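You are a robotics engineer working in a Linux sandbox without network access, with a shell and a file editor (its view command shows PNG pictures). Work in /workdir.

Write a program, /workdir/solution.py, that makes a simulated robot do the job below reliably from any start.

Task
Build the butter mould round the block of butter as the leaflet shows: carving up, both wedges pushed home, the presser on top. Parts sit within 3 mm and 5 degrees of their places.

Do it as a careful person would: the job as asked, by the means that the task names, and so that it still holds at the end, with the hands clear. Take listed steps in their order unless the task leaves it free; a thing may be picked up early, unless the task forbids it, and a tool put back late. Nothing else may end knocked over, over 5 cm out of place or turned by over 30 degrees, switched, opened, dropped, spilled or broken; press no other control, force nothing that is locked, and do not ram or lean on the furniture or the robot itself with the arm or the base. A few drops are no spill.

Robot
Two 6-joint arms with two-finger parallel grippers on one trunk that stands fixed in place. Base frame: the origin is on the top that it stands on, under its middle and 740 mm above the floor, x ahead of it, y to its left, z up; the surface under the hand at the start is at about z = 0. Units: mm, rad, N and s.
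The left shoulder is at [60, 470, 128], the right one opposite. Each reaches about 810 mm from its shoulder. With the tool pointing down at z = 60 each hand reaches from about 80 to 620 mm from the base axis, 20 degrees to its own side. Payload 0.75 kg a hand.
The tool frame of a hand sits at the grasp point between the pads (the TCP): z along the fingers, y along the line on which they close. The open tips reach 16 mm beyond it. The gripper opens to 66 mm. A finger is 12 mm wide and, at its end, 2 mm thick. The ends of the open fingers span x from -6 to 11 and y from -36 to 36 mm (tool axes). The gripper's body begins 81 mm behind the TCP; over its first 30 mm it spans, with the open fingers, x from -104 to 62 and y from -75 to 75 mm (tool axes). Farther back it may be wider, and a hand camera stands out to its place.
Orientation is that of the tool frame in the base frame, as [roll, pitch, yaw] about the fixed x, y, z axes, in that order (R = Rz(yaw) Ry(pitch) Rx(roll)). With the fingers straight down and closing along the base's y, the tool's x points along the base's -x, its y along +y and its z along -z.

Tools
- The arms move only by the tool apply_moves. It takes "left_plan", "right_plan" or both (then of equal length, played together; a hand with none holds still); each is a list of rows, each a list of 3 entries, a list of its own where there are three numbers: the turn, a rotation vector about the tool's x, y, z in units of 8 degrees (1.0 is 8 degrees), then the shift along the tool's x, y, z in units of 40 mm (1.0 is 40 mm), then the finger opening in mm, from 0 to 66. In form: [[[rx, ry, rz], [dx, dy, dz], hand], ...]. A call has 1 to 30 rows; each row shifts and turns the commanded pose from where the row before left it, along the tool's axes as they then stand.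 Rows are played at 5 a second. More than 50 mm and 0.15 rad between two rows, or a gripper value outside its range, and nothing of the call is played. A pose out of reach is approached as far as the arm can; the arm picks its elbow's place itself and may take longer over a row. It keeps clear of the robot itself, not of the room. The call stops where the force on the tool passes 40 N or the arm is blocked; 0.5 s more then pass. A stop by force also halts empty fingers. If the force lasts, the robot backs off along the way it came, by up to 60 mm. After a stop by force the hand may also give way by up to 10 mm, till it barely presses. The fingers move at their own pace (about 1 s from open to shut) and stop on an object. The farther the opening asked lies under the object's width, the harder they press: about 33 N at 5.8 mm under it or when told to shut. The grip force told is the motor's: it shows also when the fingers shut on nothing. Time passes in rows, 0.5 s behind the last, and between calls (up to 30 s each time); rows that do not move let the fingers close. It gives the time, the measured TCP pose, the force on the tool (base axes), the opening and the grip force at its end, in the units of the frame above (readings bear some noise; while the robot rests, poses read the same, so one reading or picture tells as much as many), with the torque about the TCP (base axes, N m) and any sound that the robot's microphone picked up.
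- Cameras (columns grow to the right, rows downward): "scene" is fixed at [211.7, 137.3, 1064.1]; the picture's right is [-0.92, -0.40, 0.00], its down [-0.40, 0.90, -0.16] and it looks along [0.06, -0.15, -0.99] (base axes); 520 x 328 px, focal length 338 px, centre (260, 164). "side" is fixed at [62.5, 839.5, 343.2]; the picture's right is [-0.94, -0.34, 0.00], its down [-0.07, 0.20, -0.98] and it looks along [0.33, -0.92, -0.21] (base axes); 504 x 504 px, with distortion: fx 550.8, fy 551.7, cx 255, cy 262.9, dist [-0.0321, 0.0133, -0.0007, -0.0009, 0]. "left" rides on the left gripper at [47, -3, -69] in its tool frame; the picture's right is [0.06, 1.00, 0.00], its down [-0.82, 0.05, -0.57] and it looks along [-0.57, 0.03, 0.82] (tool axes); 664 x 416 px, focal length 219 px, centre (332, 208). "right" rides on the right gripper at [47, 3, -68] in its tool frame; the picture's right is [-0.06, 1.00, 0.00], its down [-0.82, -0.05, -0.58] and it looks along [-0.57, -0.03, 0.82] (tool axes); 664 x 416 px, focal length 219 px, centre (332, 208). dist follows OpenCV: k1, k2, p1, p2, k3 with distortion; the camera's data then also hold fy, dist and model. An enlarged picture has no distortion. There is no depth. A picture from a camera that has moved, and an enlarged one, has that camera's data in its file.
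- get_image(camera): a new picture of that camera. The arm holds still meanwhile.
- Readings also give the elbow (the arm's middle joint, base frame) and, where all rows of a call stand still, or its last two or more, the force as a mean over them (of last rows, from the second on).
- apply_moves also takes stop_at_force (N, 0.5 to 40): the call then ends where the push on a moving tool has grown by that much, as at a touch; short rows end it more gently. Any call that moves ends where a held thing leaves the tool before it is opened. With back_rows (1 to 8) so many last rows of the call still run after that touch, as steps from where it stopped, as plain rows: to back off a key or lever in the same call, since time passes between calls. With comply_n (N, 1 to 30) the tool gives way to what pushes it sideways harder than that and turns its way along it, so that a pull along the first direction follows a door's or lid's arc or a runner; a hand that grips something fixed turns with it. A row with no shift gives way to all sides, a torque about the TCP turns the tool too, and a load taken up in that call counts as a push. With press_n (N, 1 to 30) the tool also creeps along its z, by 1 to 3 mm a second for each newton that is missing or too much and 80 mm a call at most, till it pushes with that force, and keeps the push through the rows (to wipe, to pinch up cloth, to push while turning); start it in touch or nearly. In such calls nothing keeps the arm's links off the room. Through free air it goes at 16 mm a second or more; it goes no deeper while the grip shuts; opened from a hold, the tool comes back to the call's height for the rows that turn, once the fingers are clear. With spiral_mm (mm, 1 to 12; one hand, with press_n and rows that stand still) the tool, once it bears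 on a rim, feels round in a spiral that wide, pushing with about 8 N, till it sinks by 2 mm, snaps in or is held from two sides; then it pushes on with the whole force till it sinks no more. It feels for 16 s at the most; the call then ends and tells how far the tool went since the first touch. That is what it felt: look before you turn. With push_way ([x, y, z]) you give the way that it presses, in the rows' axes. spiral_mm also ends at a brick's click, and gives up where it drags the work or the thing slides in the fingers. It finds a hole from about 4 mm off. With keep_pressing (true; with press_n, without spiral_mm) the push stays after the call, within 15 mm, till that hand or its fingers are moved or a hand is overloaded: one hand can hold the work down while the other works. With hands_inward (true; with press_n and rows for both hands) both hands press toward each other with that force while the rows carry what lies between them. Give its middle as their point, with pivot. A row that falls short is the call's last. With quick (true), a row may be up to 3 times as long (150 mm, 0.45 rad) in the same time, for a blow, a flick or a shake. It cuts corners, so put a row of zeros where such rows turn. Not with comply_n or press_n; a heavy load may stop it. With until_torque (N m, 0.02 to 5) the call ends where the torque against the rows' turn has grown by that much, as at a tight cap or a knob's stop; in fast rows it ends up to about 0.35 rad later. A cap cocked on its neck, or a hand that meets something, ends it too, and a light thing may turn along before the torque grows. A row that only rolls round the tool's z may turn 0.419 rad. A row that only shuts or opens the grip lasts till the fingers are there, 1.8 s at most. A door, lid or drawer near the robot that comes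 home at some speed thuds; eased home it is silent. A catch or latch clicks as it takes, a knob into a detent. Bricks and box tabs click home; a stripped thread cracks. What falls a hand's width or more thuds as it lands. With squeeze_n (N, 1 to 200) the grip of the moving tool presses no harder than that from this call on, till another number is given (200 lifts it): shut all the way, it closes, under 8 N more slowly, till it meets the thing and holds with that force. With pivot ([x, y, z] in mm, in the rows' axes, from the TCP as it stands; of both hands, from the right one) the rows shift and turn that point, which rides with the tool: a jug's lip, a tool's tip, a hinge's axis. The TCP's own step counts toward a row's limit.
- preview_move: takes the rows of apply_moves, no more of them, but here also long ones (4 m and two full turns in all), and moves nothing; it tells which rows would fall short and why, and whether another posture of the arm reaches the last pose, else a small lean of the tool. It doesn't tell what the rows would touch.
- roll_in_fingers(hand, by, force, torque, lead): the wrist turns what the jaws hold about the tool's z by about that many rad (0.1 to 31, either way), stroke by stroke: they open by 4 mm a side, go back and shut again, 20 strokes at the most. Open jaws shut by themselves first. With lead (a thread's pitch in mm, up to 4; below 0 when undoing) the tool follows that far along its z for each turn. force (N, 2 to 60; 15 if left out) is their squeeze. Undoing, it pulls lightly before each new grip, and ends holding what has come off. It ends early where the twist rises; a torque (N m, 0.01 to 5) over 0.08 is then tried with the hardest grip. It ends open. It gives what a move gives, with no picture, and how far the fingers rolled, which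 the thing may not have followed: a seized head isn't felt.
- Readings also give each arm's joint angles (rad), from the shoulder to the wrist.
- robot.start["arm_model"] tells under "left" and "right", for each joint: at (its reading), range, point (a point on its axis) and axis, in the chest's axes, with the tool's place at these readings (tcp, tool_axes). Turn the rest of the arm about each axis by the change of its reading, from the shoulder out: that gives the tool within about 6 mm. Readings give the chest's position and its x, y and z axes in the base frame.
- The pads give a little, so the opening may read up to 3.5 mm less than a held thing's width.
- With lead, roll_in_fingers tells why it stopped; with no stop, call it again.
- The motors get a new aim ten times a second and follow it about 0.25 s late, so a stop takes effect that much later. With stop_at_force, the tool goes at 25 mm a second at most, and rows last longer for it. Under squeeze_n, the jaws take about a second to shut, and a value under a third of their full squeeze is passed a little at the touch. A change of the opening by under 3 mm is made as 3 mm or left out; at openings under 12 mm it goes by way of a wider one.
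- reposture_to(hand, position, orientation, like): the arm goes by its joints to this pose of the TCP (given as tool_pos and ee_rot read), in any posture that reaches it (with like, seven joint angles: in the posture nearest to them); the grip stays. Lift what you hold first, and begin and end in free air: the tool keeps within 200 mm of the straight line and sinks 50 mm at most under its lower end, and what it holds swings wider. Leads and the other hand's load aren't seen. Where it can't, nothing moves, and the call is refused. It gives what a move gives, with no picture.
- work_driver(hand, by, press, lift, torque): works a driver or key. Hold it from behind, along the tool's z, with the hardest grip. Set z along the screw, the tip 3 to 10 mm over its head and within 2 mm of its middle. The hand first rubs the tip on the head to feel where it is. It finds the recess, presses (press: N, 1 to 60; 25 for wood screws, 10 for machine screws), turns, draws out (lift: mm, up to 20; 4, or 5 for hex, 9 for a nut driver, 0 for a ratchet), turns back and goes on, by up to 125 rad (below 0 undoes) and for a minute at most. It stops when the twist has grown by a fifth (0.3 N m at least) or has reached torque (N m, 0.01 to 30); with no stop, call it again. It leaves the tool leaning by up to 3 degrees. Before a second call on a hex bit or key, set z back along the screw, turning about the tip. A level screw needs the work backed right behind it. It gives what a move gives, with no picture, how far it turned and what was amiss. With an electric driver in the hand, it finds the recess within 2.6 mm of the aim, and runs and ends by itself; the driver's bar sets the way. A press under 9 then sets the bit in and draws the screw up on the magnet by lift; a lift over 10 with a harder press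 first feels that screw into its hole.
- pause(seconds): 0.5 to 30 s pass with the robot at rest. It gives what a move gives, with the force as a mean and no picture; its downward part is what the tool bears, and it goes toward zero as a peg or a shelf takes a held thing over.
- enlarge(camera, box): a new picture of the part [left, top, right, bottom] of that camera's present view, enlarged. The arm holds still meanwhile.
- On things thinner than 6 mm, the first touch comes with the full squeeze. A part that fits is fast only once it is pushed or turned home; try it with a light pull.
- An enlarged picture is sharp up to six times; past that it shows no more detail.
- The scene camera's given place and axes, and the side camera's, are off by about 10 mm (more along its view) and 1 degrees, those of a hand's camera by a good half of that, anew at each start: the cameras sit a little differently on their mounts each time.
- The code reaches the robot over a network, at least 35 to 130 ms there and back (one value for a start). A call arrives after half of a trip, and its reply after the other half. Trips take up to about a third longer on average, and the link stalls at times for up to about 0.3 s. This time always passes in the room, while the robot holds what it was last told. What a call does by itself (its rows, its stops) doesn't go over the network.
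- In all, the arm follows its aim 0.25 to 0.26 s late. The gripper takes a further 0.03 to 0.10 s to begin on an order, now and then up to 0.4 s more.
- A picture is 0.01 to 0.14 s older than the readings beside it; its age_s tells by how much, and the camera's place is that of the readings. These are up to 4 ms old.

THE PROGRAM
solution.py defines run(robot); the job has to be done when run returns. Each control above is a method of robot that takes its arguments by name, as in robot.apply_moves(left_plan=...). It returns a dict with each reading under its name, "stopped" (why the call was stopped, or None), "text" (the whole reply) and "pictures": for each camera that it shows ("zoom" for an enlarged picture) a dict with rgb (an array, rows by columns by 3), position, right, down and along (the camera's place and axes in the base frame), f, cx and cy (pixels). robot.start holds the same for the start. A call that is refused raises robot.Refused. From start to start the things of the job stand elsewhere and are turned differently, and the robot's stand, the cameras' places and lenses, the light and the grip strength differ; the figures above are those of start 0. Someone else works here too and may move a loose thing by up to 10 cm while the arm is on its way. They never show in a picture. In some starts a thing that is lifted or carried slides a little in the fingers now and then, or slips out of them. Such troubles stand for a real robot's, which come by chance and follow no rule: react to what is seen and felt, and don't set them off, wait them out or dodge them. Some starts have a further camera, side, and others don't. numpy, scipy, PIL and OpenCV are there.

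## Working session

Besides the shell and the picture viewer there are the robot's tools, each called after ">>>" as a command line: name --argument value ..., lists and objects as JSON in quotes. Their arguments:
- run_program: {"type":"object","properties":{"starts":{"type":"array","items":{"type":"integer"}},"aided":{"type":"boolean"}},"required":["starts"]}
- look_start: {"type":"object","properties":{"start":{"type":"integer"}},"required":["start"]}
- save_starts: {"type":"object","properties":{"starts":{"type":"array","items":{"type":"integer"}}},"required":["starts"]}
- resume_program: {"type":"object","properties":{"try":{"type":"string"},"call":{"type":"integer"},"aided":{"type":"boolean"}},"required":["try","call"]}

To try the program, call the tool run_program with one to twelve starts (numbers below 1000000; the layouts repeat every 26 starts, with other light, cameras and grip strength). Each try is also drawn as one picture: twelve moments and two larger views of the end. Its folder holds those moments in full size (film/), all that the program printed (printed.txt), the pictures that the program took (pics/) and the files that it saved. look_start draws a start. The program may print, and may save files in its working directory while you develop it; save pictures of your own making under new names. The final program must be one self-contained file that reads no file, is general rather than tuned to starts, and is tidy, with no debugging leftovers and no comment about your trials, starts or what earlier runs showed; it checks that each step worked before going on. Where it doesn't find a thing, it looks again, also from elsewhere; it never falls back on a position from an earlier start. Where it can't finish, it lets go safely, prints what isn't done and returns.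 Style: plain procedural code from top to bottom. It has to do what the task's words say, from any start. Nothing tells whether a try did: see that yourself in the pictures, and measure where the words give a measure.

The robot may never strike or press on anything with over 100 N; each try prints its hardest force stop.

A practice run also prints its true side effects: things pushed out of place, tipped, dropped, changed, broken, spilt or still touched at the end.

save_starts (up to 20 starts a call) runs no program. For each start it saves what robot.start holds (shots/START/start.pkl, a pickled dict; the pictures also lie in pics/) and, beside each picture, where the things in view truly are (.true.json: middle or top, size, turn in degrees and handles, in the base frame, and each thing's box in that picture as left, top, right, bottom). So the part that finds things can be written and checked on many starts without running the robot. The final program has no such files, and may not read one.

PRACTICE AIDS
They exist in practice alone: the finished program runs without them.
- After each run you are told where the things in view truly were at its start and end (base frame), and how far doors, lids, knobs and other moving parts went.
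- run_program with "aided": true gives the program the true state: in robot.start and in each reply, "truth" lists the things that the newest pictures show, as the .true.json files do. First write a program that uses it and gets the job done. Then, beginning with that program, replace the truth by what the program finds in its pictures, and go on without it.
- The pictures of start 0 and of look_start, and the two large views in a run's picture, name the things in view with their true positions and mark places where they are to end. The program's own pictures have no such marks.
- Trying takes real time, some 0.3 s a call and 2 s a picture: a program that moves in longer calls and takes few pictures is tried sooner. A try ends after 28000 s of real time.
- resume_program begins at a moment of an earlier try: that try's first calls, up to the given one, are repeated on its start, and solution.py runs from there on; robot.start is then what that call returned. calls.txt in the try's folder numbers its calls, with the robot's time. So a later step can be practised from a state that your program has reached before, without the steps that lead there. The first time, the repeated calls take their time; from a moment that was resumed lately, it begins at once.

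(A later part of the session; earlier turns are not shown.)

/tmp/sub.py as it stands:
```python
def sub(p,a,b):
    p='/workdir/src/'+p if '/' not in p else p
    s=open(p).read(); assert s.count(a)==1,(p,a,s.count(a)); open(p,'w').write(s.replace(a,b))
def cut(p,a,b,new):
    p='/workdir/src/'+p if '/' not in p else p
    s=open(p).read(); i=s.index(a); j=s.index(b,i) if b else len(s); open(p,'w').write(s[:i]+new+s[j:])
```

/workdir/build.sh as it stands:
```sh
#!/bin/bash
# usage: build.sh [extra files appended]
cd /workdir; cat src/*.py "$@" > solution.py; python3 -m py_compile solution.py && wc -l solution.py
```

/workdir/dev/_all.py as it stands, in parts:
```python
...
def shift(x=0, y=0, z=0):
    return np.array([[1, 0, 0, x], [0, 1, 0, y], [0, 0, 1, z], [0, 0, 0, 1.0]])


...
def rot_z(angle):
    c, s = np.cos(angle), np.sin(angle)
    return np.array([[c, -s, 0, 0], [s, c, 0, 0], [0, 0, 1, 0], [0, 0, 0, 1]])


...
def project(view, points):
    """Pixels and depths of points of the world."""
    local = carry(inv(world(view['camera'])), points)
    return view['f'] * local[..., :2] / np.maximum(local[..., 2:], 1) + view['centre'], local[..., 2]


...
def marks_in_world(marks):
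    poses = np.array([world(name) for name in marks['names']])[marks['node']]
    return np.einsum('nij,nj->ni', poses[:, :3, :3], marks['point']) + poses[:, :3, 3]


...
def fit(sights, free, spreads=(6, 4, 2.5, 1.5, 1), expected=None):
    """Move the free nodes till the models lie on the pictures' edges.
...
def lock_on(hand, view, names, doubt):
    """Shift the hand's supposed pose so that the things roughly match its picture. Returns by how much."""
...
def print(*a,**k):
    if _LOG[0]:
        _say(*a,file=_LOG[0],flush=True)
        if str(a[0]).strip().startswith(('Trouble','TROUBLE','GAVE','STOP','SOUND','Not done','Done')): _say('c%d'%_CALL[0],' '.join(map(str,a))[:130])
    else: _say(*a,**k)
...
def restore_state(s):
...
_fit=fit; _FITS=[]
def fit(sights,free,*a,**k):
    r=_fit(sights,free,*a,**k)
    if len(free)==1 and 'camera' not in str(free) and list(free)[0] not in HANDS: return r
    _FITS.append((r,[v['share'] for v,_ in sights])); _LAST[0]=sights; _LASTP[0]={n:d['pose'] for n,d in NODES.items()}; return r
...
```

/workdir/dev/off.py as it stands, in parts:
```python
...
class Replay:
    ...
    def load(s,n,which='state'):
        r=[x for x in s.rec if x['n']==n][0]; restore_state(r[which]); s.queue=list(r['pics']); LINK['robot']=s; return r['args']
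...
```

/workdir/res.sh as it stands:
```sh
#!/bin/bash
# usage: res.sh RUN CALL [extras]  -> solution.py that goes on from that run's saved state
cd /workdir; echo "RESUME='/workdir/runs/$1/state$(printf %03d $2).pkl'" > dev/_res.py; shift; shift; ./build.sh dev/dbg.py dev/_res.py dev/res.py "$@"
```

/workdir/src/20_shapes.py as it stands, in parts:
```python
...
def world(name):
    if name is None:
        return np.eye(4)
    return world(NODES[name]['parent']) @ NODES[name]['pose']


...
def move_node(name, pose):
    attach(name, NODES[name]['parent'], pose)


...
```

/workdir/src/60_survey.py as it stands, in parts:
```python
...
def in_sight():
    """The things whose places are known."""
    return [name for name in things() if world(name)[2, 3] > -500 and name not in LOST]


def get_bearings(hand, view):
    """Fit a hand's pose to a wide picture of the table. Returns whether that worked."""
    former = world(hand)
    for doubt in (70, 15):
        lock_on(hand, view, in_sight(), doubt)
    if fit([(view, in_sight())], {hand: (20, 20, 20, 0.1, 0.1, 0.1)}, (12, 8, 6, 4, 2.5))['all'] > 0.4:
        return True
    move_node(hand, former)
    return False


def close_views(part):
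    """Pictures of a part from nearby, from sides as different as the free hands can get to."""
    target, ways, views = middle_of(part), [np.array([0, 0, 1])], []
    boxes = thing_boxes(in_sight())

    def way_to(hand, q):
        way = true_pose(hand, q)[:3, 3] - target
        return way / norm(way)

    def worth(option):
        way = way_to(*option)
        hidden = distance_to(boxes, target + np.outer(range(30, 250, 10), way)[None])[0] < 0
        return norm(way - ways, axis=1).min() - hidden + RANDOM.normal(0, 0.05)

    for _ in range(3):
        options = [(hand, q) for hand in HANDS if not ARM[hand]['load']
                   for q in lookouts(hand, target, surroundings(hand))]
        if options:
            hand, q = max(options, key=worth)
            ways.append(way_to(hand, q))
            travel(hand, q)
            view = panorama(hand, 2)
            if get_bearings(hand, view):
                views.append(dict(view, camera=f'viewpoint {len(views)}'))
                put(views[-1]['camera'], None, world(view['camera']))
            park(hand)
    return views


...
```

```bash
cd /workdir; cat > /tmp/e2.py <<'E'
exec(open('/tmp/sub.py').read())
cut('60_survey.py','def get_bearings(hand, view):','def close_views(part):','''def get_bearings(hand, view):
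    """Fit a hand's pose to a wide picture of the table, searching both near and far. Returns whether that worked."""
    former, fits = world(hand), []
    for doubts in ((15,), (70, 15)):
        move_node(hand, former)
        for doubt in doubts:
            lock_on(hand, view, in_sight(), doubt)
        share = fit([(view, in_sight())], {hand: (20, 20, 20, 0.1, 0.1, 0.1)}, (12, 8, 6, 4, 2.5))['all']
        fits.append((share, world(hand)))
    share, pose = max(fits, key=lambda pair: pair[0])
    move_node(hand, pose if share > 0.4 else former)
    return share > 0.4


''')
E
python3 /tmp/e2.py; ./res.sh 056_start320 642
```

```text
2317 solution.py
```

>>> resume_program --try "056_start320" --call 642

```text
start 320: the program ran to its end; ended at 1853 s after 397 calls; force stops 0; side effects: none; picture: runs/058_start320/film.png
truly, at the start (base frame, mm): butter mould bed middle [352.0, 12.0, 32.0], turned 90.0 degrees; carved wheat plate middle [280.0, 217.0, 8.0], turned -79.0 degrees; block of cold butter middle [297.0, 485.0, 28.0], turned -42.0 degrees; grooved side board middle [389.0, 265.0, 61.0], turned -79.0 degrees; grooved side board middle [440.0, 275.0, 61.0], turned -79.0 degrees; end board middle [351.0, -170.0, 48.0], turned -3.0 degrees; end board middle [403.0, -172.0, 48.0], turned -3.0 degrees; wedge middle [348.0, -342.0, 57.0], turned -123.0 degrees; tie bar middle [199.0, 72.0, 8.0], turned -25.0 degrees; wedge middle [315.0, -394.0, 57.0], turned -123.0 degrees; tie bar middle [464.0, -241.0, 8.0], turned -17.0 degrees; presser middle [117.0, -103.0, 30.0], turned 30.0 degrees; short drying block middle [377.0, -171.0, 12.0], turned -93.0 degrees; wedge block middle [332.0, -368.0, 18.0], turned -123.0 degrees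; long drying block middle [414.0, 270.0, 12.0], turned -79.0 degrees; leaflet middle [647.0, -84.0, 133.0], turned -88.0 degrees
truly, at the end (base frame, mm): butter mould bed middle [352.0, 11.0, 32.0], turned 90.0 degrees; block of cold butter middle [352.0, 12.0, 55.0], turned -90.0 degrees; grooved side board middle [316.0, 10.0, 65.0], turned 90.0 degrees; grooved side board middle [388.0, 10.0, 65.0], turned -90.0 degrees; end board middle [352.0, -54.0, 58.0], turned 90.0 degrees; end board middle [353.0, 76.0, 58.0], turned 90.0 degrees; wedge middle [400.0, 11.0, 67.0], turned 90.0 degrees; tie bar middle [352.0, 91.0, 105.0], turned -91.0 degrees; wedge middle [304.0, 12.0, 67.0], turned -90.0 degrees; tie bar middle [352.0, -69.0, 105.0], turned 90.0 degrees; presser middle [351.0, 12.0, 107.0], turned -90.0 degrees; butter slab middle [262.0, 451.0, 3.0], turned -118.0 degrees; wedge block middle [329.0, -372.0, 18.0], turned -123.0 degrees; long drying block middle [412.0, 270.0, 12.0], turned -79.0 degrees
c711 Trouble: the tie bar does not go into its place
c851 Trouble: the tie bar does not go into its place
c1039 Done []
real 1151 s, cpu 273 s seated 11 looks 547
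```

```bash
cd /workdir; rm -rf bak/src_058; cp -r src bak/src_058; ./build.sh dev/dbg.py
```

```text
2306 solution.py
```

>>> run_program --starts '[331,332,333,334,335,336,338,340,341,342,343,344]'

```text
start 331: the program ran to its end; ended at 884 s after 581 calls; force stops 0; side effects: none; picture: runs/059_start331/film.png
truly, at the start (base frame, mm): butter mould bed middle [221.0, 56.0, 32.0], turned 157.0 degrees; carved wheat plate middle [242.0, 303.0, 8.0], turned -85.0 degrees; block of cold butter middle [107.0, 252.0, 22.0], turned -84.0 degrees; grooved side board middle [453.0, 374.0, 61.0], turned -89.0 degrees; grooved side board middle [505.0, 375.0, 61.0], turned -89.0 degrees; end board middle [387.0, -59.0, 48.0], turned 10.0 degrees; end board middle [439.0, -51.0, 48.0], turned 10.0 degrees; wedge middle [320.0, -276.0, 57.0], turned -82.0 degrees; tie bar middle [423.0, -280.0, 8.0], turned -175.0 degrees; wedge middle [329.0, -338.0, 57.0], turned -82.0 degrees; tie bar middle [528.0, -162.0, 8.0], turned -75.0 degrees; presser middle [417.0, 177.0, 30.0], turned 92.0 degrees; short drying block middle [413.0, -55.0, 12.0], turned -80.0 degrees; wedge block middle [324.0, -307.0, 18.0], turned -82.0 degrees; long drying block middle [479.0, 375.0, 12.0], turned -89.0 degrees; leaflet middle [652.0, 167.0, 133.0], turned -86.0 degrees
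truly, at the end (base frame, mm): butter mould bed middle [222.0, 58.0, 32.0], turned 157.0 degrees; carved wheat plate middle [222.0, 58.0, 26.0], turned -23.0 degrees; block of cold butter middle [222.0, 59.0, 55.0], turned -23.0 degrees; grooved side board middle [208.0, 25.0, 65.0], turned 157.0 degrees; grooved side board middle [236.0, 91.0, 65.0], turned -23.0 degrees; end board middle [282.0, 33.0, 58.0], turned -23.0 degrees; end board middle [161.0, 84.0, 58.0], turned -23.0 degrees; wedge middle [241.0, 102.0, 67.0], turned 157.0 degrees; tie bar middle [296.0, 27.0, 105.0], turned -23.0 degrees; wedge middle [202.0, 14.0, 67.0], turned -23.0 degrees; tie bar middle [147.0, 90.0, 105.0], turned -23.0 degrees; presser middle [222.0, 58.0, 107.0], turned 157.0 degrees; butter slab middle [270.0, 470.0, 3.0], turned -90.0 degrees; wedge block middle [321.0, -308.0, 18.0], turned -82.0 degrees; long drying block middle [475.0, 374.0, 12.0], turned -89.0 degrees
c581 Done: the mould is built.
real 885 s, cpu 87 s seated 11 looks 89

start 332: the program ran to its end; ended at 1112 s after 677 calls; force stops 0; side effects: none; picture: runs/059_start332/film.png
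truly, at the start (base frame, mm): butter mould bed middle [360.0, 38.0, 32.0], turned 63.0 degrees; carved wheat plate middle [161.0, 21.0, 8.0], turned -88.0 degrees; block of cold butter middle [168.0, 340.0, 27.0], turned 40.0 degrees; grooved side board middle [383.0, 327.0, 61.0], turned -99.0 degrees; grooved side board middle [435.0, 319.0, 61.0], turned -99.0 degrees; end board middle [379.0, -234.0, 48.0], turned 13.0 degrees; end board middle [429.0, -222.0, 48.0], turned 13.0 degrees; wedge middle [424.0, -360.0, 57.0], turned -119.0 degrees; tie bar middle [193.0, -328.0, 8.0], turned 109.0 degrees; wedge middle [394.0, -414.0, 57.0], turned -119.0 degrees; tie bar middle [218.0, -433.0, 8.0], turned -178.0 degrees; presser middle [100.0, -125.0, 30.0], turned 4.0 degrees; short drying block middle [404.0, -228.0, 12.0], turned -77.0 degrees; long drying block middle [409.0, 323.0, 12.0], turned -99.0 degrees; butter slab middle [199.0, 300.0, 3.0], turned -121.0 degrees; wedge block middle [409.0, -387.0, 18.0], turned -119.0 degrees
truly, at the end (base frame, mm): butter mould bed middle [362.0, 41.0, 32.0], turned 63.0 degrees; carved wheat plate middle [362.0, 41.0, 26.0], turned 63.0 degrees; block of cold butter middle [362.0, 40.0, 55.0], turned 64.0 degrees; grooved side board middle [330.0, 57.0, 65.0], turned 63.0 degrees; grooved side board middle [394.0, 25.0, 65.0], turned -117.0 degrees; end board middle [333.0, -17.0, 58.0], turned 63.0 degrees; end board middle [392.0, 99.0, 58.0], turned 63.0 degrees; wedge middle [405.0, 19.0, 67.0], turned -117.0 degrees; tie bar middle [398.0, 113.0, 105.0], turned 63.0 degrees; wedge middle [319.0, 62.0, 67.0], turned -117.0 degrees; tie bar middle [325.0, -31.0, 105.0], turned -117.0 degrees; presser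 middle [362.0, 42.0, 107.0], turned -117.0 degrees; butter slab middle [199.0, 300.0, 3.0], turned -121.0 degrees; wedge block middle [406.0, -386.0, 18.0], turned -119.0 degrees; long drying block middle [407.0, 324.0, 12.0], turned -99.0 degrees; short drying block middle [402.0, -229.0, 12.0], turned -77.0 degrees
c152 Trouble: the butter does not sit right
c677 Done: the mould is built.
real 1231 s, cpu 205 s seated 11 looks 112

start 333: the program ran to its end; ended at 845 s after 561 calls; force stops 0; side effects: none; picture: runs/059_start333/film.png
truly, at the start (base frame, mm): butter mould bed middle [254.0, -39.0, 32.0], turned -87.0 degrees; carved wheat plate middle [383.0, -104.0, 8.0], turned 77.0 degrees; block of cold butter middle [40.0, 216.0, 26.0], turned 79.0 degrees; grooved side board middle [339.0, 219.0, 61.0], turned -109.0 degrees; grooved side board middle [389.0, 202.0, 61.0], turned -109.0 degrees; end board middle [264.0, -252.0, 48.0], turned 3.0 degrees; end board middle [316.0, -249.0, 48.0], turned 3.0 degrees; wedge middle [373.0, -392.0, 57.0], turned -83.0 degrees; tie bar middle [239.0, -394.0, 8.0], turned 78.0 degrees; wedge middle [381.0, -453.0, 57.0], turned -83.0 degrees; tie bar middle [442.0, -291.0, 8.0], turned 178.0 degrees; presser middle [138.0, -254.0, 30.0], turned -7.0 degrees; wedge block middle [377.0, -423.0, 18.0], turned -83.0 degrees; short drying block middle [290.0, -251.0, 12.0], turned -87.0 degrees; leaflet middle [578.0, 30.0, 133.0], turned -95.0 degrees; long drying block middle [364.0, 211.0, 12.0], turned -109.0 degrees
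truly, at the end (base frame, mm): butter mould bed middle [254.0, -40.0, 32.0], turned -87.0 degrees; carved wheat plate middle [254.0, -40.0, 26.0], turned 93.0 degrees; block of cold butter middle [253.0, -40.0, 55.0], turned 93.0 degrees; grooved side board middle [290.0, -37.0, 65.0], turned -87.0 degrees; grooved side board middle [218.0, -41.0, 65.0], turned 93.0 degrees; end board middle [257.0, -105.0, 58.0], turned 93.0 degrees; end board middle [251.0, 26.0, 58.0], turned 93.0 degrees; wedge middle [206.0, -42.0, 67.0], turned 93.0 degrees; tie bar middle [257.0, -120.0, 105.0], turned 93.0 degrees; wedge middle [302.0, -37.0, 67.0], turned -87.0 degrees; tie bar middle [250.0, 42.0, 105.0], turned 93.0 degrees; presser middle [254.0, -39.0, 107.0], turned -87.0 degrees; wedge block middle [375.0, -423.0, 18.0], turned -83.0 degrees; short drying block middle [289.0, -251.0, 12.0], turned -87.0 degrees; butter slab middle [97.0, 267.0, 3.0], turned -67.0 degrees; long drying block middle [362.0, 212.0, 12.0], turned -109.0 degrees
c561 Done: the mould is built.
real 879 s, cpu 88 s seated 11 looks 86

start 334: the program ran to its end; ended at 907 s after 596 calls; force stops 0; side effects: none; picture: runs/059_start334/film.png
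truly, at the start (base frame, mm): butter mould bed middle [395.0, -43.0, 32.0], turned 106.0 degrees; carved wheat plate middle [234.0, -62.0, 8.0], turned -84.0 degrees; block of cold butter middle [169.0, 303.0, 26.0], turned -147.0 degrees; grooved side board middle [389.0, 198.0, 61.0], turned -85.0 degrees; grooved side board middle [441.0, 203.0, 61.0], turned -85.0 degrees; end board middle [390.0, -301.0, 48.0], turned -2.0 degrees; end board middle [442.0, -303.0, 48.0], turned -2.0 degrees; wedge middle [346.0, -407.0, 57.0], turned -111.0 degrees; tie bar middle [213.0, -539.0, 8.0], turned 156.0 degrees; wedge middle [324.0, -465.0, 57.0], turned -111.0 degrees; tie bar middle [453.0, -570.0, 8.0], turned 66.0 degrees; presser middle [184.0, -236.0, 30.0], turned -110.0 degrees; short drying block middle [416.0, -302.0, 12.0], turned -92.0 degrees; long drying block middle [415.0, 201.0, 12.0], turned -85.0 degrees; wedge block middle [335.0, -436.0, 18.0], turned -111.0 degrees; butter slab middle [221.0, 236.0, 3.0], turned -107.0 degrees
truly, at the end (base frame, mm): butter mould bed middle [396.0, -44.0, 32.0], turned 106.0 degrees; carved wheat plate middle [396.0, -44.0, 26.0], turned 106.0 degrees; block of cold butter middle [395.0, -43.0, 55.0], turned 106.0 degrees; grooved side board middle [430.0, -34.0, 65.0], turned -74.0 degrees; grooved side board middle [361.0, -54.0, 65.0], turned 106.0 degrees; end board middle [378.0, 19.0, 58.0], turned 106.0 degrees; end board middle [414.0, -107.0, 58.0], turned 106.0 degrees; wedge middle [350.0, -56.0, 67.0], turned -74.0 degrees; tie bar middle [417.0, -121.0, 105.0], turned 106.0 degrees; wedge middle [442.0, -29.0, 67.0], turned -74.0 degrees; tie bar middle [374.0, 34.0, 105.0], turned -74.0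 degrees; presser middle [396.0, -43.0, 107.0], turned -74.0 degrees; wedge block middle [334.0, -436.0, 18.0], turned -111.0 degrees; butter slab middle [221.0, 236.0, 3.0], turned -107.0 degrees; short drying block middle [414.0, -304.0, 12.0], turned -91.0 degrees
c596 Done: the mould is built.
real 943 s, cpu 99 s seated 11 looks 92

start 335: the program ran to its end; ended at 1107 s after 644 calls; force stops 0; side effects: none; picture: runs/059_start335/film.png
truly, at the start (base frame, mm): butter mould bed middle [360.0, 183.0, 32.0], turned 20.0 degrees; carved wheat plate middle [101.0, 220.0, 8.0], turned -86.0 degrees; block of cold butter middle [213.0, 559.0, 28.0], turned -66.0 degrees; grooved side board middle [350.0, 419.0, 61.0], turned -92.0 degrees; grooved side board middle [402.0, 417.0, 61.0], turned -92.0 degrees; end board middle [302.0, 7.0, 48.0], turned -5.0 degrees; end board middle [353.0, 2.0, 48.0], turned -5.0 degrees; wedge middle [435.0, -265.0, 57.0], turned -86.0 degrees; tie bar middle [234.0, -122.0, 8.0], turned -60.0 degrees; wedge middle [440.0, -327.0, 57.0], turned -86.0 degrees; tie bar middle [475.0, -142.0, 8.0], turned 90.0 degrees; presser middle [231.0, -237.0, 30.0], turned -31.0 degrees; short drying block middle [328.0, 4.0, 12.0], turned -95.0 degrees; long drying block middle [376.0, 418.0, 12.0], turned -92.0 degrees; butter slab middle [238.0, 494.0, 3.0], turned -101.0 degrees; leaflet middle [625.0, 193.0, 133.0], turned -87.0 degrees
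truly, at the end (base frame, mm): butter mould bed middle [359.0, 182.0, 32.0], turned 20.0 degrees; carved wheat plate middle [359.0, 182.0, 26.0], turned 20.0 degrees; block of cold butter middle [361.0, 182.0, 55.0], turned 20.0 degrees; grooved side board middle [348.0, 216.0, 65.0], turned 20.0 degrees; grooved side board middle [372.0, 149.0, 65.0], turned -160.0 degrees; end board middle [421.0, 204.0, 58.0], turned 20.0 degrees; end board middle [298.0, 161.0, 58.0], turned 20.0 degrees; wedge middle [376.0, 137.0, 67.0], turned 20.0 degrees; tie bar middle [436.0, 209.0, 105.0], turned -161.0 degrees; wedge middle [344.0, 228.0, 67.0], turned 20.0 degrees; tie bar middle [285.0, 156.0, 105.0], turned -160.0 degrees; presser middle [360.0, 183.0, 107.0], turned -160.0 degrees; butter slab middle [238.0, 494.0, 3.0], turned -101.0 degrees; long drying block middle [373.0, 418.0, 12.0], turned -92.0 degrees; wedge block middle [437.0, -296.0, 18.0], turned -86.0 degrees
c644 Done: the mould is built.
real 1245 s, cpu 226 s seated 11 looks 104

start 336: the program ran to its end; ended at 1407 s after 895 calls; force stops 0; side effects: none; picture: runs/059_start336/film.png
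truly, at the start (base frame, mm): butter mould bed middle [365.0, -54.0, 32.0], turned 161.0 degrees; carved wheat plate middle [133.0, 85.0, 8.0], turned 11.0 degrees; block of cold butter middle [221.0, 393.0, 27.0], turned -8.0 degrees; grooved side board middle [435.0, 187.0, 61.0], turned -84.0 degrees; grooved side board middle [487.0, 192.0, 61.0], turned -84.0 degrees; end board middle [303.0, -245.0, 48.0], turned 24.0 degrees; end board middle [350.0, -223.0, 48.0], turned 24.0 degrees; wedge middle [394.0, -346.0, 57.0], turned -84.0 degrees; tie bar middle [482.0, -317.0, 8.0], turned 8.0 degrees; wedge middle [401.0, -408.0, 57.0], turned -84.0 degrees; tie bar middle [134.0, -327.0, 8.0], turned -58.0 degrees; presser middle [88.0, -194.0, 30.0], turned 67.0 degrees; wedge block middle [397.0, -377.0, 18.0], turned -84.0 degrees; short drying block middle [326.0, -234.0, 12.0], turned -66.0 degrees; long drying block middle [461.0, 189.0, 12.0], turned -84.0 degrees; leaflet middle [639.0, -33.0, 133.0], turned -87.0 degrees
truly, at the end (base frame, mm): butter mould bed middle [315.0, -27.0, 32.0], turned 155.0 degrees; carved wheat plate middle [314.0, -27.0, 26.0], turned 155.0 degrees; block of cold butter middle [315.0, -28.0, 55.0], turned 155.0 degrees; grooved side board middle [299.0, -60.0, 65.0], turned 155.0 degrees; grooved side board middle [329.0, 5.0, 65.0], turned -25.0 degrees; end board middle [255.0, 0.0, 58.0], turned -25.0 degrees; end board middle [373.0, -55.0, 58.0], turned 155.0 degrees; wedge middle [335.0, 16.0, 67.0], turned -25.0 degrees; tie bar middle [387.0, -61.0, 105.0], turned -25.0 degrees; wedge middle [294.0, -71.0, 67.0], turned -25.0 degrees; tie bar middle [241.0, 6.0, 105.0], turned 155.0 degrees; presser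 middle [312.0, -27.0, 107.0], turned -25.0 degrees; butter slab middle [256.0, 328.0, 3.0], turned -104.0 degrees; wedge block middle [396.0, -379.0, 18.0], turned -85.0 degrees; short drying block middle [325.0, -235.0, 12.0], turned -66.0 degrees
c42   STOP 42 stopped in row 7 (left hand): the held thing left the tool; the commanded pose is now the measured one | t: 49.2 left_to
c42 Trouble: the plate slipped out of the left hand
c277 Trouble: the plate and the mould do not look as expected
c383   STOP 383 stopped in row 8 (left hand): the held thing left the tool; the commanded pose is now the measured one | t: 605.6 left_
c383 Trouble: the side board slipped out of the left hand
c895 Done: the mould is built.
real 1394 s, cpu 194 s seated 11 looks 100

start 338: the program ran to its end; ended at 879 s after 567 calls; force stops 0; side effects: none; picture: runs/059_start338/film.png
truly, at the start (base frame, mm): butter mould bed middle [389.0, -16.0, 32.0], turned -59.0 degrees; carved wheat plate middle [198.0, 61.0, 8.0], turned -96.0 degrees; block of cold butter middle [175.0, 280.0, 28.0], turned -65.0 degrees; grooved side board middle [407.0, 301.0, 61.0], turned -89.0 degrees; grooved side board middle [459.0, 302.0, 61.0], turned -89.0 degrees; end board middle [432.0, -210.0, 48.0], turned -5.0 degrees; end board middle [484.0, -214.0, 48.0], turned -5.0 degrees; wedge middle [285.0, -218.0, 57.0], turned -55.0 degrees; tie bar middle [201.0, -389.0, 8.0], turned 84.0 degrees; wedge middle [320.0, -269.0, 57.0], turned -55.0 degrees; tie bar middle [123.0, -236.0, 8.0], turned 18.0 degrees; presser middle [225.0, -98.0, 30.0], turned 84.0 degrees; wedge block middle [303.0, -243.0, 18.0], turned -55.0 degrees; short drying block middle [458.0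, -212.0, 12.0], turned -95.0 degrees; long drying block middle [433.0, 302.0, 12.0], turned -89.0 degrees; butter slab middle [208.0, 283.0, 3.0], turned -91.0 degrees
truly, at the end (base frame, mm): butter mould bed middle [391.0, -17.0, 32.0], turned -59.0 degrees; carved wheat plate middle [391.0, -18.0, 26.0], turned -59.0 degrees; block of cold butter middle [392.0, -18.0, 55.0], turned -59.0 degrees; grooved side board middle [360.0, -35.0, 65.0], turned 121.0 degrees; grooved side board middle [421.0, 1.0, 65.0], turned -59.0 degrees; end board middle [358.0, 39.0, 58.0], turned -59.0 degrees; end board middle [424.0, -73.0, 58.0], turned -59.0 degrees; wedge middle [432.0, 8.0, 67.0], turned -59.0 degrees; tie bar middle [349.0, 52.0, 105.0], turned -59.0 degrees; wedge middle [350.0, -42.0, 67.0], turned 121.0 degrees; tie bar middle [431.0, -86.0, 105.0], turned 121.0 degrees; presser middle [389.0, -18.0, 107.0], turned 121.0 degrees; butter slab middle [208.0, 283.0, 3.0], turned -91.0 degrees; wedge block middle [300.0, -245.0, 18.0], turned -55.0 degrees; long drying block middle [431.0, 302.0, 12.0], turned -89.0 degrees
c567 Done: the mould is built.
real 936 s, cpu 106 s seated 11 looks 93

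start 340: the program ran to its end; ended at 847 s after 561 calls; force stops 0; side effects: none; picture: runs/059_start340/film.png
truly, at the start (base frame, mm): butter mould bed middle [316.0, -48.0, 32.0], turned -88.0 degrees; carved wheat plate middle [126.0, 22.0, 8.0], turned -72.0 degrees; block of cold butter middle [249.0, 391.0, 28.0], turned 46.0 degrees; grooved side board middle [380.0, 234.0, 61.0], turned -93.0 degrees; grooved side board middle [432.0, 231.0, 61.0], turned -93.0 degrees; end board middle [325.0, -252.0, 48.0], turned -9.0 degrees; end board middle [377.0, -260.0, 48.0], turned -9.0 degrees; wedge middle [363.0, -420.0, 57.0], turned -106.0 degrees; tie bar middle [456.0, -358.0, 8.0], turned -28.0 degrees; wedge middle [346.0, -479.0, 57.0], turned -106.0 degrees; tie bar middle [182.0, -379.0, 8.0], turned -178.0 degrees; presser middle [171.0, -216.0, 30.0], turned -95.0 degrees; short drying block middle [351.0, -256.0, 12.0], turned -99.0 degrees; leaflet middle [579.0, -34.0, 133.0], turned -92.0 degrees; wedge block middle [354.0, -450.0, 18.0], turned -106.0 degrees; long drying block middle [406.0, 232.0, 12.0], turned -93.0 degrees
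truly, at the end (base frame, mm): butter mould bed middle [317.0, -48.0, 32.0], turned -87.0 degrees; carved wheat plate middle [317.0, -48.0, 26.0], turned 93.0 degrees; block of cold butter middle [317.0, -46.0, 55.0], turned 92.0 degrees; grooved side board middle [352.0, -46.0, 65.0], turned -87.0 degrees; grooved side board middle [281.0, -49.0, 65.0], turned 93.0 degrees; end board middle [314.0, 18.0, 58.0], turned 93.0 degrees; end board middle [320.0, -113.0, 58.0], turned 93.0 degrees; wedge middle [365.0, -46.0, 67.0], turned -87.0 degrees; tie bar middle [313.0, 33.0, 105.0], turned -88.0 degrees; wedge middle [269.0, -50.0, 67.0], turned 93.0 degrees; tie bar middle [320.0, -127.0, 105.0], turned 93.0 degrees; presser middle [316.0, -47.0, 107.0], turned 93.0 degrees; wedge block middle [352.0, -450.0, 18.0], turned -106.0 degrees; butter slab middle [268.0, 354.0, 3.0], turned -82.0 degrees; short drying block middle [351.0, -256.0, 12.0], turned -99.0 degrees; long drying block middle [404.0, 233.0, 12.0], turned -93.0 degrees
c561 Done: the mould is built.
real 859 s, cpu 87 s seated 11 looks 91

start 341: the program ran to its end; ended at 973 s after 602 calls; force stops 0; side effects: none; picture: runs/059_start341/film.png
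truly, at the start (base frame, mm): butter mould bed middle [394.0, -76.0, 32.0], turned 172.0 degrees; carved wheat plate middle [143.0, -14.0, 8.0], turned 118.0 degrees; block of cold butter middle [182.0, 284.0, 28.0], turned -130.0 degrees; grooved side board middle [416.0, 227.0, 61.0], turned -63.0 degrees; grooved side board middle [463.0, 251.0, 61.0], turned -63.0 degrees; end board middle [328.0, -229.0, 48.0], turned -18.0 degrees; end board middle [378.0, -245.0, 48.0], turned -18.0 degrees; wedge middle [479.0, -391.0, 57.0], turned -105.0 degrees; tie bar middle [192.0, -206.0, 8.0], turned 150.0 degrees; wedge middle [463.0, -451.0, 57.0], turned -105.0 degrees; tie bar middle [189.0, -341.0, 8.0], turned -83.0 degrees; presser middle [336.0, -455.0, 30.0], turned 168.0 degrees; short drying block middle [353.0, -237.0, 12.0], turned -108.0 degrees; wedge block middle [471.0, -421.0, 18.0], turned -105.0 degrees; long drying block middle [440.0, 239.0, 12.0], turned -63.0 degrees; butter slab middle [211.0, 287.0, 3.0], turned -108.0 degrees
truly, at the end (base frame, mm): butter mould bed middle [394.0, -76.0, 32.0], turned 172.0 degrees; carved wheat plate middle [394.0, -76.0, 26.0], turned 172.0 degrees; block of cold butter middle [395.0, -76.0, 55.0], turned 171.0 degrees; grooved side board middle [388.0, -111.0, 65.0], turned 171.0 degrees; grooved side board middle [399.0, -40.0, 65.0], turned -8.0 degrees; end board middle [458.0, -85.0, 58.0], turned -8.0 degrees; end board middle [329.0, -66.0, 58.0], turned 172.0 degrees; wedge middle [387.0, -123.0, 67.0], turned -8.0 degrees; tie bar middle [314.0, -63.0, 105.0], turned 172.0 degrees; wedge middle [402.0, -28.0, 67.0], turned 172.0 degrees; tie bar middle [472.0, -87.0, 105.0], turned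 172.0 degrees; presser middle [393.0, -76.0, 107.0], turned 172.0 degrees; butter slab middle [211.0, 287.0, 3.0], turned -108.0 degrees; wedge block middle [470.0, -421.0, 18.0], turned -106.0 degrees; short drying block middle [350.0, -238.0, 12.0], turned -108.0 degrees
c602 Done: the mould is built.
real 957 s, cpu 103 s seated 11 looks 93

start 342: the program ran to its end; ended at 947 s after 595 calls; force stops 0; side effects: none; picture: runs/059_start342/film.png
truly, at the start (base frame, mm): butter mould bed middle [220.0, -32.0, 32.0], turned -172.0 degrees; carved wheat plate middle [224.0, 122.0, 8.0], turned 175.0 degrees; block of cold butter middle [252.0, 345.0, 28.0], turned -174.0 degrees; grooved side board middle [389.0, 290.0, 61.0], turned -101.0 degrees; grooved side board middle [440.0, 280.0, 61.0], turned -101.0 degrees; end board middle [284.0, -243.0, 48.0], turned 3.0 degrees; end board middle [336.0, -240.0, 48.0], turned 3.0 degrees; wedge middle [443.0, -267.0, 57.0], turned -62.0 degrees; tie bar middle [348.0, -400.0, 8.0], turned 172.0 degrees; wedge middle [472.0, -322.0, 57.0], turned -62.0 degrees; tie bar middle [226.0, -372.0, 8.0], turned 57.0 degrees; presser middle [446.0, -91.0, 30.0], turned 40.0 degrees; short drying block middle [310.0, -241.0, 12.0], turned -87.0 degrees; long drying block middle [415.0, 285.0, 12.0], turned -101.0 degrees; wedge block middle [458.0, -295.0, 18.0], turned -62.0 degrees; leaflet middle [656.0, -25.0, 133.0], turned -89.0 degrees
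truly, at the end (base frame, mm): butter mould bed middle [220.0, -32.0, 32.0], turned -172.0 degrees; carved wheat plate middle [220.0, -32.0, 26.0], turned 8.0 degrees; block of cold butter middle [221.0, -31.0, 55.0], turned -172.0 degrees; grooved side board middle [225.0, -67.0, 65.0], turned -172.0 degrees; grooved side board middle [215.0, 4.0, 65.0], turned 8.0 degrees; end board middle [284.0, -23.0, 58.0], turned -172.0 degrees; end board middle [155.0, -41.0, 58.0], turned 8.0 degrees; wedge middle [214.0, 16.0, 67.0], turned -172.0 degrees; tie bar middle [300.0, -20.0, 105.0], turned 8.0 degrees; wedge middle [226.0, -79.0, 67.0], turned -172.0 degrees; tie bar middle [141.0, -43.0, 105.0], turned -172.0 degrees; presser middle [220.0, -31.0, 107.0], turned 8.0 degrees; butter slab middle [283.0, 326.0, 3.0], turned -84.0 degrees; short drying block middle [308.0, -242.0, 12.0], turned -87.0 degrees; long drying block middle [413.0, 285.0, 12.0], turned -101.0 degrees; wedge block middle [456.0, -296.0, 18.0], turned -62.0 degrees
c595 Done: the mould is built.
real 968 s, cpu 118 s seated 11 looks 92

start 343: the program ran to its end; ended at 923 s after 613 calls; force stops 0; side effects: none; picture: runs/059_start343/film.png
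truly, at the start (base frame, mm): butter mould bed middle [257.0, 56.0, 32.0], turned -78.0 degrees; carved wheat plate middle [240.0, 285.0, 8.0], turned 49.0 degrees; block of cold butter middle [226.0, 490.0, 28.0], turned -132.0 degrees; grooved side board middle [409.0, 255.0, 61.0], turned -79.0 degrees; grooved side board middle [460.0, 264.0, 61.0], turned -79.0 degrees; end board middle [378.0, -137.0, 48.0], turned 10.0 degrees; end board middle [429.0, -128.0, 48.0], turned 10.0 degrees; wedge middle [401.0, -235.0, 57.0], turned -88.0 degrees; tie bar middle [573.0, -169.0, 8.0], turned -88.0 degrees; wedge middle [403.0, -297.0, 57.0], turned -88.0 degrees; tie bar middle [149.0, -132.0, 8.0], turned -17.0 degrees; presser middle [283.0, -308.0, 30.0], turned 97.0 degrees; long drying block middle [434.0, 259.0, 12.0], turned -79.0 degrees; wedge block middle [402.0, -266.0, 18.0], turned -88.0 degrees; leaflet middle [615.0, 161.0, 133.0], turned -90.0 degrees; short drying block middle [403.0, -132.0, 12.0], turned -80.0 degrees
truly, at the end (base frame, mm): butter mould bed middle [257.0, 56.0, 32.0], turned -78.0 degrees; carved wheat plate middle [257.0, 55.0, 26.0], turned 102.0 degrees; block of cold butter middle [258.0, 56.0, 55.0], turned 101.0 degrees; grooved side board middle [292.0, 64.0, 65.0], turned -78.0 degrees; grooved side board middle [221.0, 49.0, 65.0], turned 102.0 degrees; end board middle [244.0, 120.0, 58.0], turned -78.0 degrees; end board middle [270.0, -8.0, 58.0], turned -78.0 degrees; wedge middle [304.0, 65.0, 67.0], turned 102.0 degrees; tie bar middle [273.0, -22.0, 105.0], turned -78.0 degrees; wedge middle [210.0, 46.0, 67.0], turned -78.0 degrees; tie bar middle [240.0, 134.0, 105.0], turned 102.0 degrees; presser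 middle [256.0, 55.0, 107.0], turned -78.0 degrees; butter slab middle [271.0, 470.0, 3.0], turned -100.0 degrees; wedge block middle [400.0, -268.0, 18.0], turned -89.0 degrees; long drying block middle [433.0, 260.0, 12.0], turned -79.0 degrees
c34 Trouble: the plate is not where it was
c613 Done: the mould is built.
real 1035 s, cpu 142 s seated 11 looks 92

start 344: the program ran to its end; ended at 885 s after 595 calls; force stops 0; side effects: none; picture: runs/059_start344/film.png
truly, at the start (base frame, mm): butter mould bed middle [169.0, -33.0, 32.0], turned -99.0 degrees; carved wheat plate middle [247.0, 159.0, 8.0], turned -91.0 degrees; block of cold butter middle [238.0, 418.0, 26.0], turned -165.0 degrees; grooved side board middle [443.0, 289.0, 61.0], turned -85.0 degrees; grooved side board middle [494.0, 293.0, 61.0], turned -85.0 degrees; end board middle [354.0, -181.0, 48.0], turned 22.0 degrees; end board middle [402.0, -161.0, 48.0], turned 22.0 degrees; wedge middle [365.0, -327.0, 57.0], turned -102.0 degrees; tie bar middle [429.0, -491.0, 8.0], turned 48.0 degrees; wedge middle [352.0, -387.0, 57.0], turned -102.0 degrees; tie bar middle [324.0, -502.0, 8.0], turned 39.0 degrees; presser middle [229.0, -271.0, 30.0], turned 66.0 degrees; short drying block middle [378.0, -171.0, 12.0], turned -68.0 degrees; wedge block middle [358.0, -357.0, 18.0], turned -102.0 degrees; leaflet middle [651.0, -36.0, 133.0], turned -89.0 degrees; long drying block middle [469.0, 291.0, 12.0], turned -85.0 degrees
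truly, at the end (base frame, mm): butter mould bed middle [170.0, -33.0, 32.0], turned -99.0 degrees; carved wheat plate middle [169.0, -33.0, 26.0], turned 81.0 degrees; block of cold butter middle [169.0, -33.0, 55.0], turned -100.0 degrees; grooved side board middle [205.0, -39.0, 65.0], turned -99.0 degrees; grooved side board middle [134.0, -28.0, 65.0], turned 81.0 degrees; end board middle [180.0, 31.0, 58.0], turned 81.0 degrees; end board middle [159.0, -98.0, 58.0], turned 81.0 degrees; wedge middle [217.0, -40.0, 67.0], turned 81.0 degrees; tie bar middle [183.0, 46.0, 105.0], turned -99.0 degrees; wedge middle [122.0, -25.0, 67.0], turned 81.0 degrees; tie bar middle [157.0, -114.0, 105.0], turned -99.0 degrees; presser middle [169.0, -33.0, 107.0], turned 81.0 degrees; butter slab middle [312.0, 377.0, 3.0], turned -93.0 degrees; wedge block middle [355.0, -358.0, 18.0], turned -103.0 degrees; long drying block middle [465.0, 291.0, 12.0], turned -85.0 degrees
c595 Done: the mould is built.
real 924 s, cpu 104 s seated 11 looks 93
```

```bash
cd /workdir; head -12 runs/059_start343/log.txt | cut -c1-230; echo; for d in runs/059_*; do echo $d $(grep misfit $d/log.txt | tail -1); done; grep -n "Trouble\|LOCATE\|SEARCH\|PLAN" runs/059_start336/log.txt | cut -c1-170 | head -24
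```

```text
MOUNT left 0.94 [ 5.7 -0.5 -1.7]
MOUNT right 0.94 [ 4.6 -0.8  4.4]
SEARCH scene camera 10 missing []
PLAN c28 plate left 1.7 at[-30.   0.   8.] z[ 0.2 -0.  -1. ] x[ 1.  -0.   0.2] 3s
  look000 c32 FAILED 0.21 v0.21 / 0.22 v0.22 / 0.22 v0.22 l[0.0 0.0 0.0|-0.0 0.0 0.0] go
Trouble: the plate is not where it was
SEARCH scene camera 2 missing [] ('plate', '[160.2 319.4 -0.0|0.0 -0.0 -130.9]') ('slab', '[261.3 466.7 -0.0|-0.0 -0.0 -100.2]')
PLAN c45 plate left 1.7 at[30. -0.  8.] z[-0.2  0.  -1. ] x[-1.   0.   0.2] 3s
  look001 c48  0.96 v0.96 l[-0.8 0.4 -0.7|-0.1 0.3 0.2] go 0.6+0
  look002 c50  0.97 v0.97 go 1.3+0
  look003 c52  0.97 v0.97 go 0.5-0
  look004 c63  0.93 v0.96,0.93 l[-0.6 0.6 1.1|-0.3 -0.1 0.0] r[-1.0 4.4 -2.1|-0.4 -0.3 -0.9] g[0.7 -0.0 0.4|-0.0 -0.1 -0.3] go 1.2+1 3.3-1

runs/059_start331 misfit 0.9 0.2 [0.7 -0.5 -0.1|-0.1 0.0 0.1]
runs/059_start332 misfit 1.2 0.2 [1.2 0.3 -0.0|0.3 0.1 -0.0]
runs/059_start333 misfit 0.7 0.1 [-0.5 -0.1 -0.1|-0.1 -0.0 0.2]
runs/059_start334 misfit 0.9 0.1 [-0.0 0.7 0.1|0.0 0.0 -0.2]
runs/059_start335 misfit 1.1 0.2 [-0.3 -1.0 0.1|-0.2 -0.1 -0.0]
runs/059_start336 misfit 2.2 0.1 [1.7 1.0 -0.0|-0.0 0.1 0.3]
runs/059_start338 misfit 1.7 0.3 [-0.4 -1.6 0.1|-0.3 0.1 -0.1]
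runs/059_start340 misfit 2.0 0.2 [1.3 0.7 -0.0|0.2 -0.0 0.5]
runs/059_start341 misfit 0.8 0.3 [-0.6 -0.5 -0.2|-0.0 0.1 0.0]
runs/059_start342 misfit 1.1 0.2 [-0.3 -0.7 -0.0|-0.0 -0.1 -0.3]
runs/059_start343 misfit 1.4 0.2 [-0.4 1.3 -0.1|0.1 0.0 0.0]
runs/059_start344 misfit 1.5 0.4 [-0.1 -1.2 0.1|-0.4 0.1 0.2]
3:SEARCH scene camera 10 missing []
4:PLAN c28 plate left 2.0 at[-30.  -0.   8.] z[ 0.3  0.  -0.9] x[-0.9  0.  -0.3] 4s
9:Trouble: the plate slipped out of the left hand
11:SEARCH scene camera 1 missing [] ('slab', '[257.2 324.8 -0.0|-0.0 0.0 -103.8]')
12:LOCATE c71 plate 0.99 3 [134.7  85.8   7.9] yaw 11 tilt 0 z 0..15 6s
13:LOCATE c97 plate 0.48 4 [140.   84.1  15.5] yaw -170 tilt 2 z 7..24 11s
14:LOCATE c112 plate 0.99 3 [134.8  85.9   8.2] yaw -169 tilt 0 z 1..16 5s
15:LOCATE c138 plate 0.54 4 [140.1  86.9   8.5] yaw 11 tilt 0 z 1..16 5s
16:LOCATE c153 plate 0.93 3 [135.3  84.5   8.5] yaw 11 tilt 1 z 0..17 5s
17:LOCATE c179 plate 0.48 4 [142.9  82.4  17.6] yaw 9 tilt 3 z 8..27 4s
18:LOCATE c194 plate 0.97 3 [133.5  85.9   8.7] yaw 11 tilt 0 z 1..17 4s
19:LOCATE c218 plate 0.48 4 [134.8  84.8  13.1] yaw -170 tilt 3 z 3..23 4s
20:LOCATE c233 plate 0.87 3 [136.   84.5   8.6] yaw 11 tilt 0 z 1..16 4s
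21:LOCATE c258 plate 0.65 4 [134.9  84.5   8.7] yaw 12 tilt 0 z 1..17 9s
22:PLAN c258 plate left 2.0 at[30. -0.  8.] z[-0.3 -0.  -0.9] x[ 0.9  0.  -0.3] 6s
27:Trouble: the plate and the mould do not look as expected
29:SEARCH scene camera 1 missing [] ('bed', '[317.2 -29.1 0.0|-0.0 -0.0 -25.4]')
30:PLAN c292 plate left 0.8 at[31.  0.  8.] z[-0.4 -0.  -0.9] x[ 0.9 -0.  -0.4] 0s
40:PLAN c325 butter left 0.3 at[-0. -0. 33.] z[ 0.2 -0.  -1. ] x[1.  0.  0.2] 4s
53:PLAN c370 side board 1 left 2.1 at[-0. -0. 76.] z[-0.3  0.  -0.9] x[-0.9  0.   0.3] 8s
58:Trouble: the side board slipped out of the left hand
60:LOCATE c411 side board 1 0.94 3 [436.3 185.6  60.7] yaw -84 tilt 0 z 8..113 5s
61:LOCATE c434 side board 1 0.91 4 [436.  185.7  60.7] yaw -84 tilt 0 z 8..113 8s
65:PLAN c440 side board 1 left 2.2 at[-0.  0. 76.] z[-0.3  0.  -0.9] x[-0.9  0.   0.3] 15s
```

```bash
cd /workdir; cat > /tmp/l2.py <<'E'
exec(open('/workdir/dev/off.py').read())
import os; os.chdir('/tmp')
rows=[]
for a in sys.argv[1:]:
    snap,part,views,truth=pickle.load(open(f'/workdir/runs/{a}.pkl','rb'))
    views=[dict(v,rgb=v['rgb'].astype(np.float32)) for v in views]
    restore_state(snap); move_node(part,shift(134.8,85.8,0.3)@rot_z(np.radians(11)))
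    ims=[]
    for v in views[1:]:
        names=in_sight()+[part]
        s=_fit([(v,names)],{v['camera']:(.01,.01,.01,1e-5,1e-5,1e-5)},(2.5,))
        print(a,{k:round(float(x),2) for k,x in s.items()})
        m=v['marks']; p=project(v,marks_in_world(m))[0]
        im=np.clip(v['rgb'][...,::-1]*1.2,0,255).astype(np.uint8).copy()
        for q,g in zip(p,m['good']): cv2.circle(im,(int(q[0]),int(q[1])),3,(0,255,0) if g else (0,0,255),-1)
        ims.append(cv2.resize(im,(664,416),interpolation=cv2.INTER_AREA))
    rows.append(np.hstack(ims))
cv2.imwrite('/workdir/m.png',np.vstack(rows))
E
python3 /tmp/l2.py 059_start336/locate097 059_start336/locate138 059_start336/locate179 | cut -c1-260
```

```text
059_start336/locate097 {'leaflet': 0.0, 'all': 0.61, 'bed': 0.85, 'long rack': 0.0, 'side board 1': 0.0, 'side board 2': 0.0, 'short rack': 0.0, 'end board 1': 0.0, 'end board 2': 0.0, 'wedge rack': 0.0, 'wedge 1': 0.0, 'wedge 2': 0.0, 'butter': 0.06, 'presser
059_start336/locate097 {'leaflet': 0.26, 'all': 0.23, 'bed': 0.38, 'long rack': 0.49, 'side board 1': 0.7, 'side board 2': 0.0, 'short rack': 0.16, 'end board 1': 0.12, 'end board 2': 0.16, 'wedge rack': 0.04, 'wedge 1': 0.13, 'wedge 2': 0.1, 'butter': 0.0, 'p
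059_start336/locate097 {'leaflet': 0.0, 'all': 0.3, 'bed': 0.24, 'long rack': 0.0, 'side board 1': 0.0, 'side board 2': 0.0, 'short rack': 0.04, 'end board 1': 0.12, 'end board 2': 0.0, 'wedge rack': 0.2, 'wedge 1': 0.0, 'wedge 2': 0.0, 'butter': 0.0, 'presser
059_start336/locate138 {'leaflet': 0.0, 'all': 0.73, 'bed': 0.96, 'long rack': 0.0, 'side board 1': 0.0, 'side board 2': 0.0, 'short rack': 0.0, 'end board 1': 0.0, 'end board 2': 0.0, 'wedge rack': 0.0, 'wedge 1': 0.0, 'wedge 2': 0.0, 'butter': 0.03, 'presser
059_start336/locate138 {'leaflet': 0.82, 'all': 0.35, 'bed': 0.24, 'long rack': 0.67, 'side board 1': 0.81, 'side board 2': 0.0, 'short rack': 0.35, 'end board 1': 0.18, 'end board 2': 0.21, 'wedge rack': 0.2, 'wedge 1': 0.0, 'wedge 2': 0.1, 'butter': 0.11, 'p
059_start336/locate138 {'leaflet': 0.22, 'all': 0.59, 'bed': 0.21, 'long rack': 0.91, 'side board 1': 0.43, 'side board 2': 0.0, 'short rack': 0.57, 'end board 1': 0.82, 'end board 2': 0.56, 'wedge rack': 0.54, 'wedge 1': 0.62, 'wedge 2': 0.64, 'butter': 0.0, 
059_start336/locate179 {'leaflet': 0.37, 'all': 0.21, 'bed': 0.34, 'long rack': 0.5, 'side board 1': 0.57, 'side board 2': 0.0, 'short rack': 0.04, 'end board 1': 0.11, 'end board 2': 0.08, 'wedge rack': 0.28, 'wedge 1': 0.14, 'wedge 2': 0.06, 'butter': 0.03, 
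059_start336/locate179 {'leaflet': 0.0, 'all': 0.35, 'bed': 0.34, 'long rack': 0.0, 'side board 1': 0.0, 'side board 2': 0.0, 'short rack': 0.04, 'end board 1': 0.24, 'end board 2': 0.08, 'wedge rack': 0.0, 'wedge 1': 0.0, 'wedge 2': 0.0, 'butter': 0.0, 'press
059_start336/locate179 {'leaflet': 0.0, 'all': 0.64, 'bed': 0.88, 'long rack': 0.0, 'side board 1': 0.0, 'side board 2': 0.0, 'short rack': 0.0, 'end board 1': 0.0, 'end board 2': 0.0, 'wedge rack': 0.0, 'wedge 1': 0.0, 'wedge 2': 0.0, 'butter': 0.05, 'presser
```

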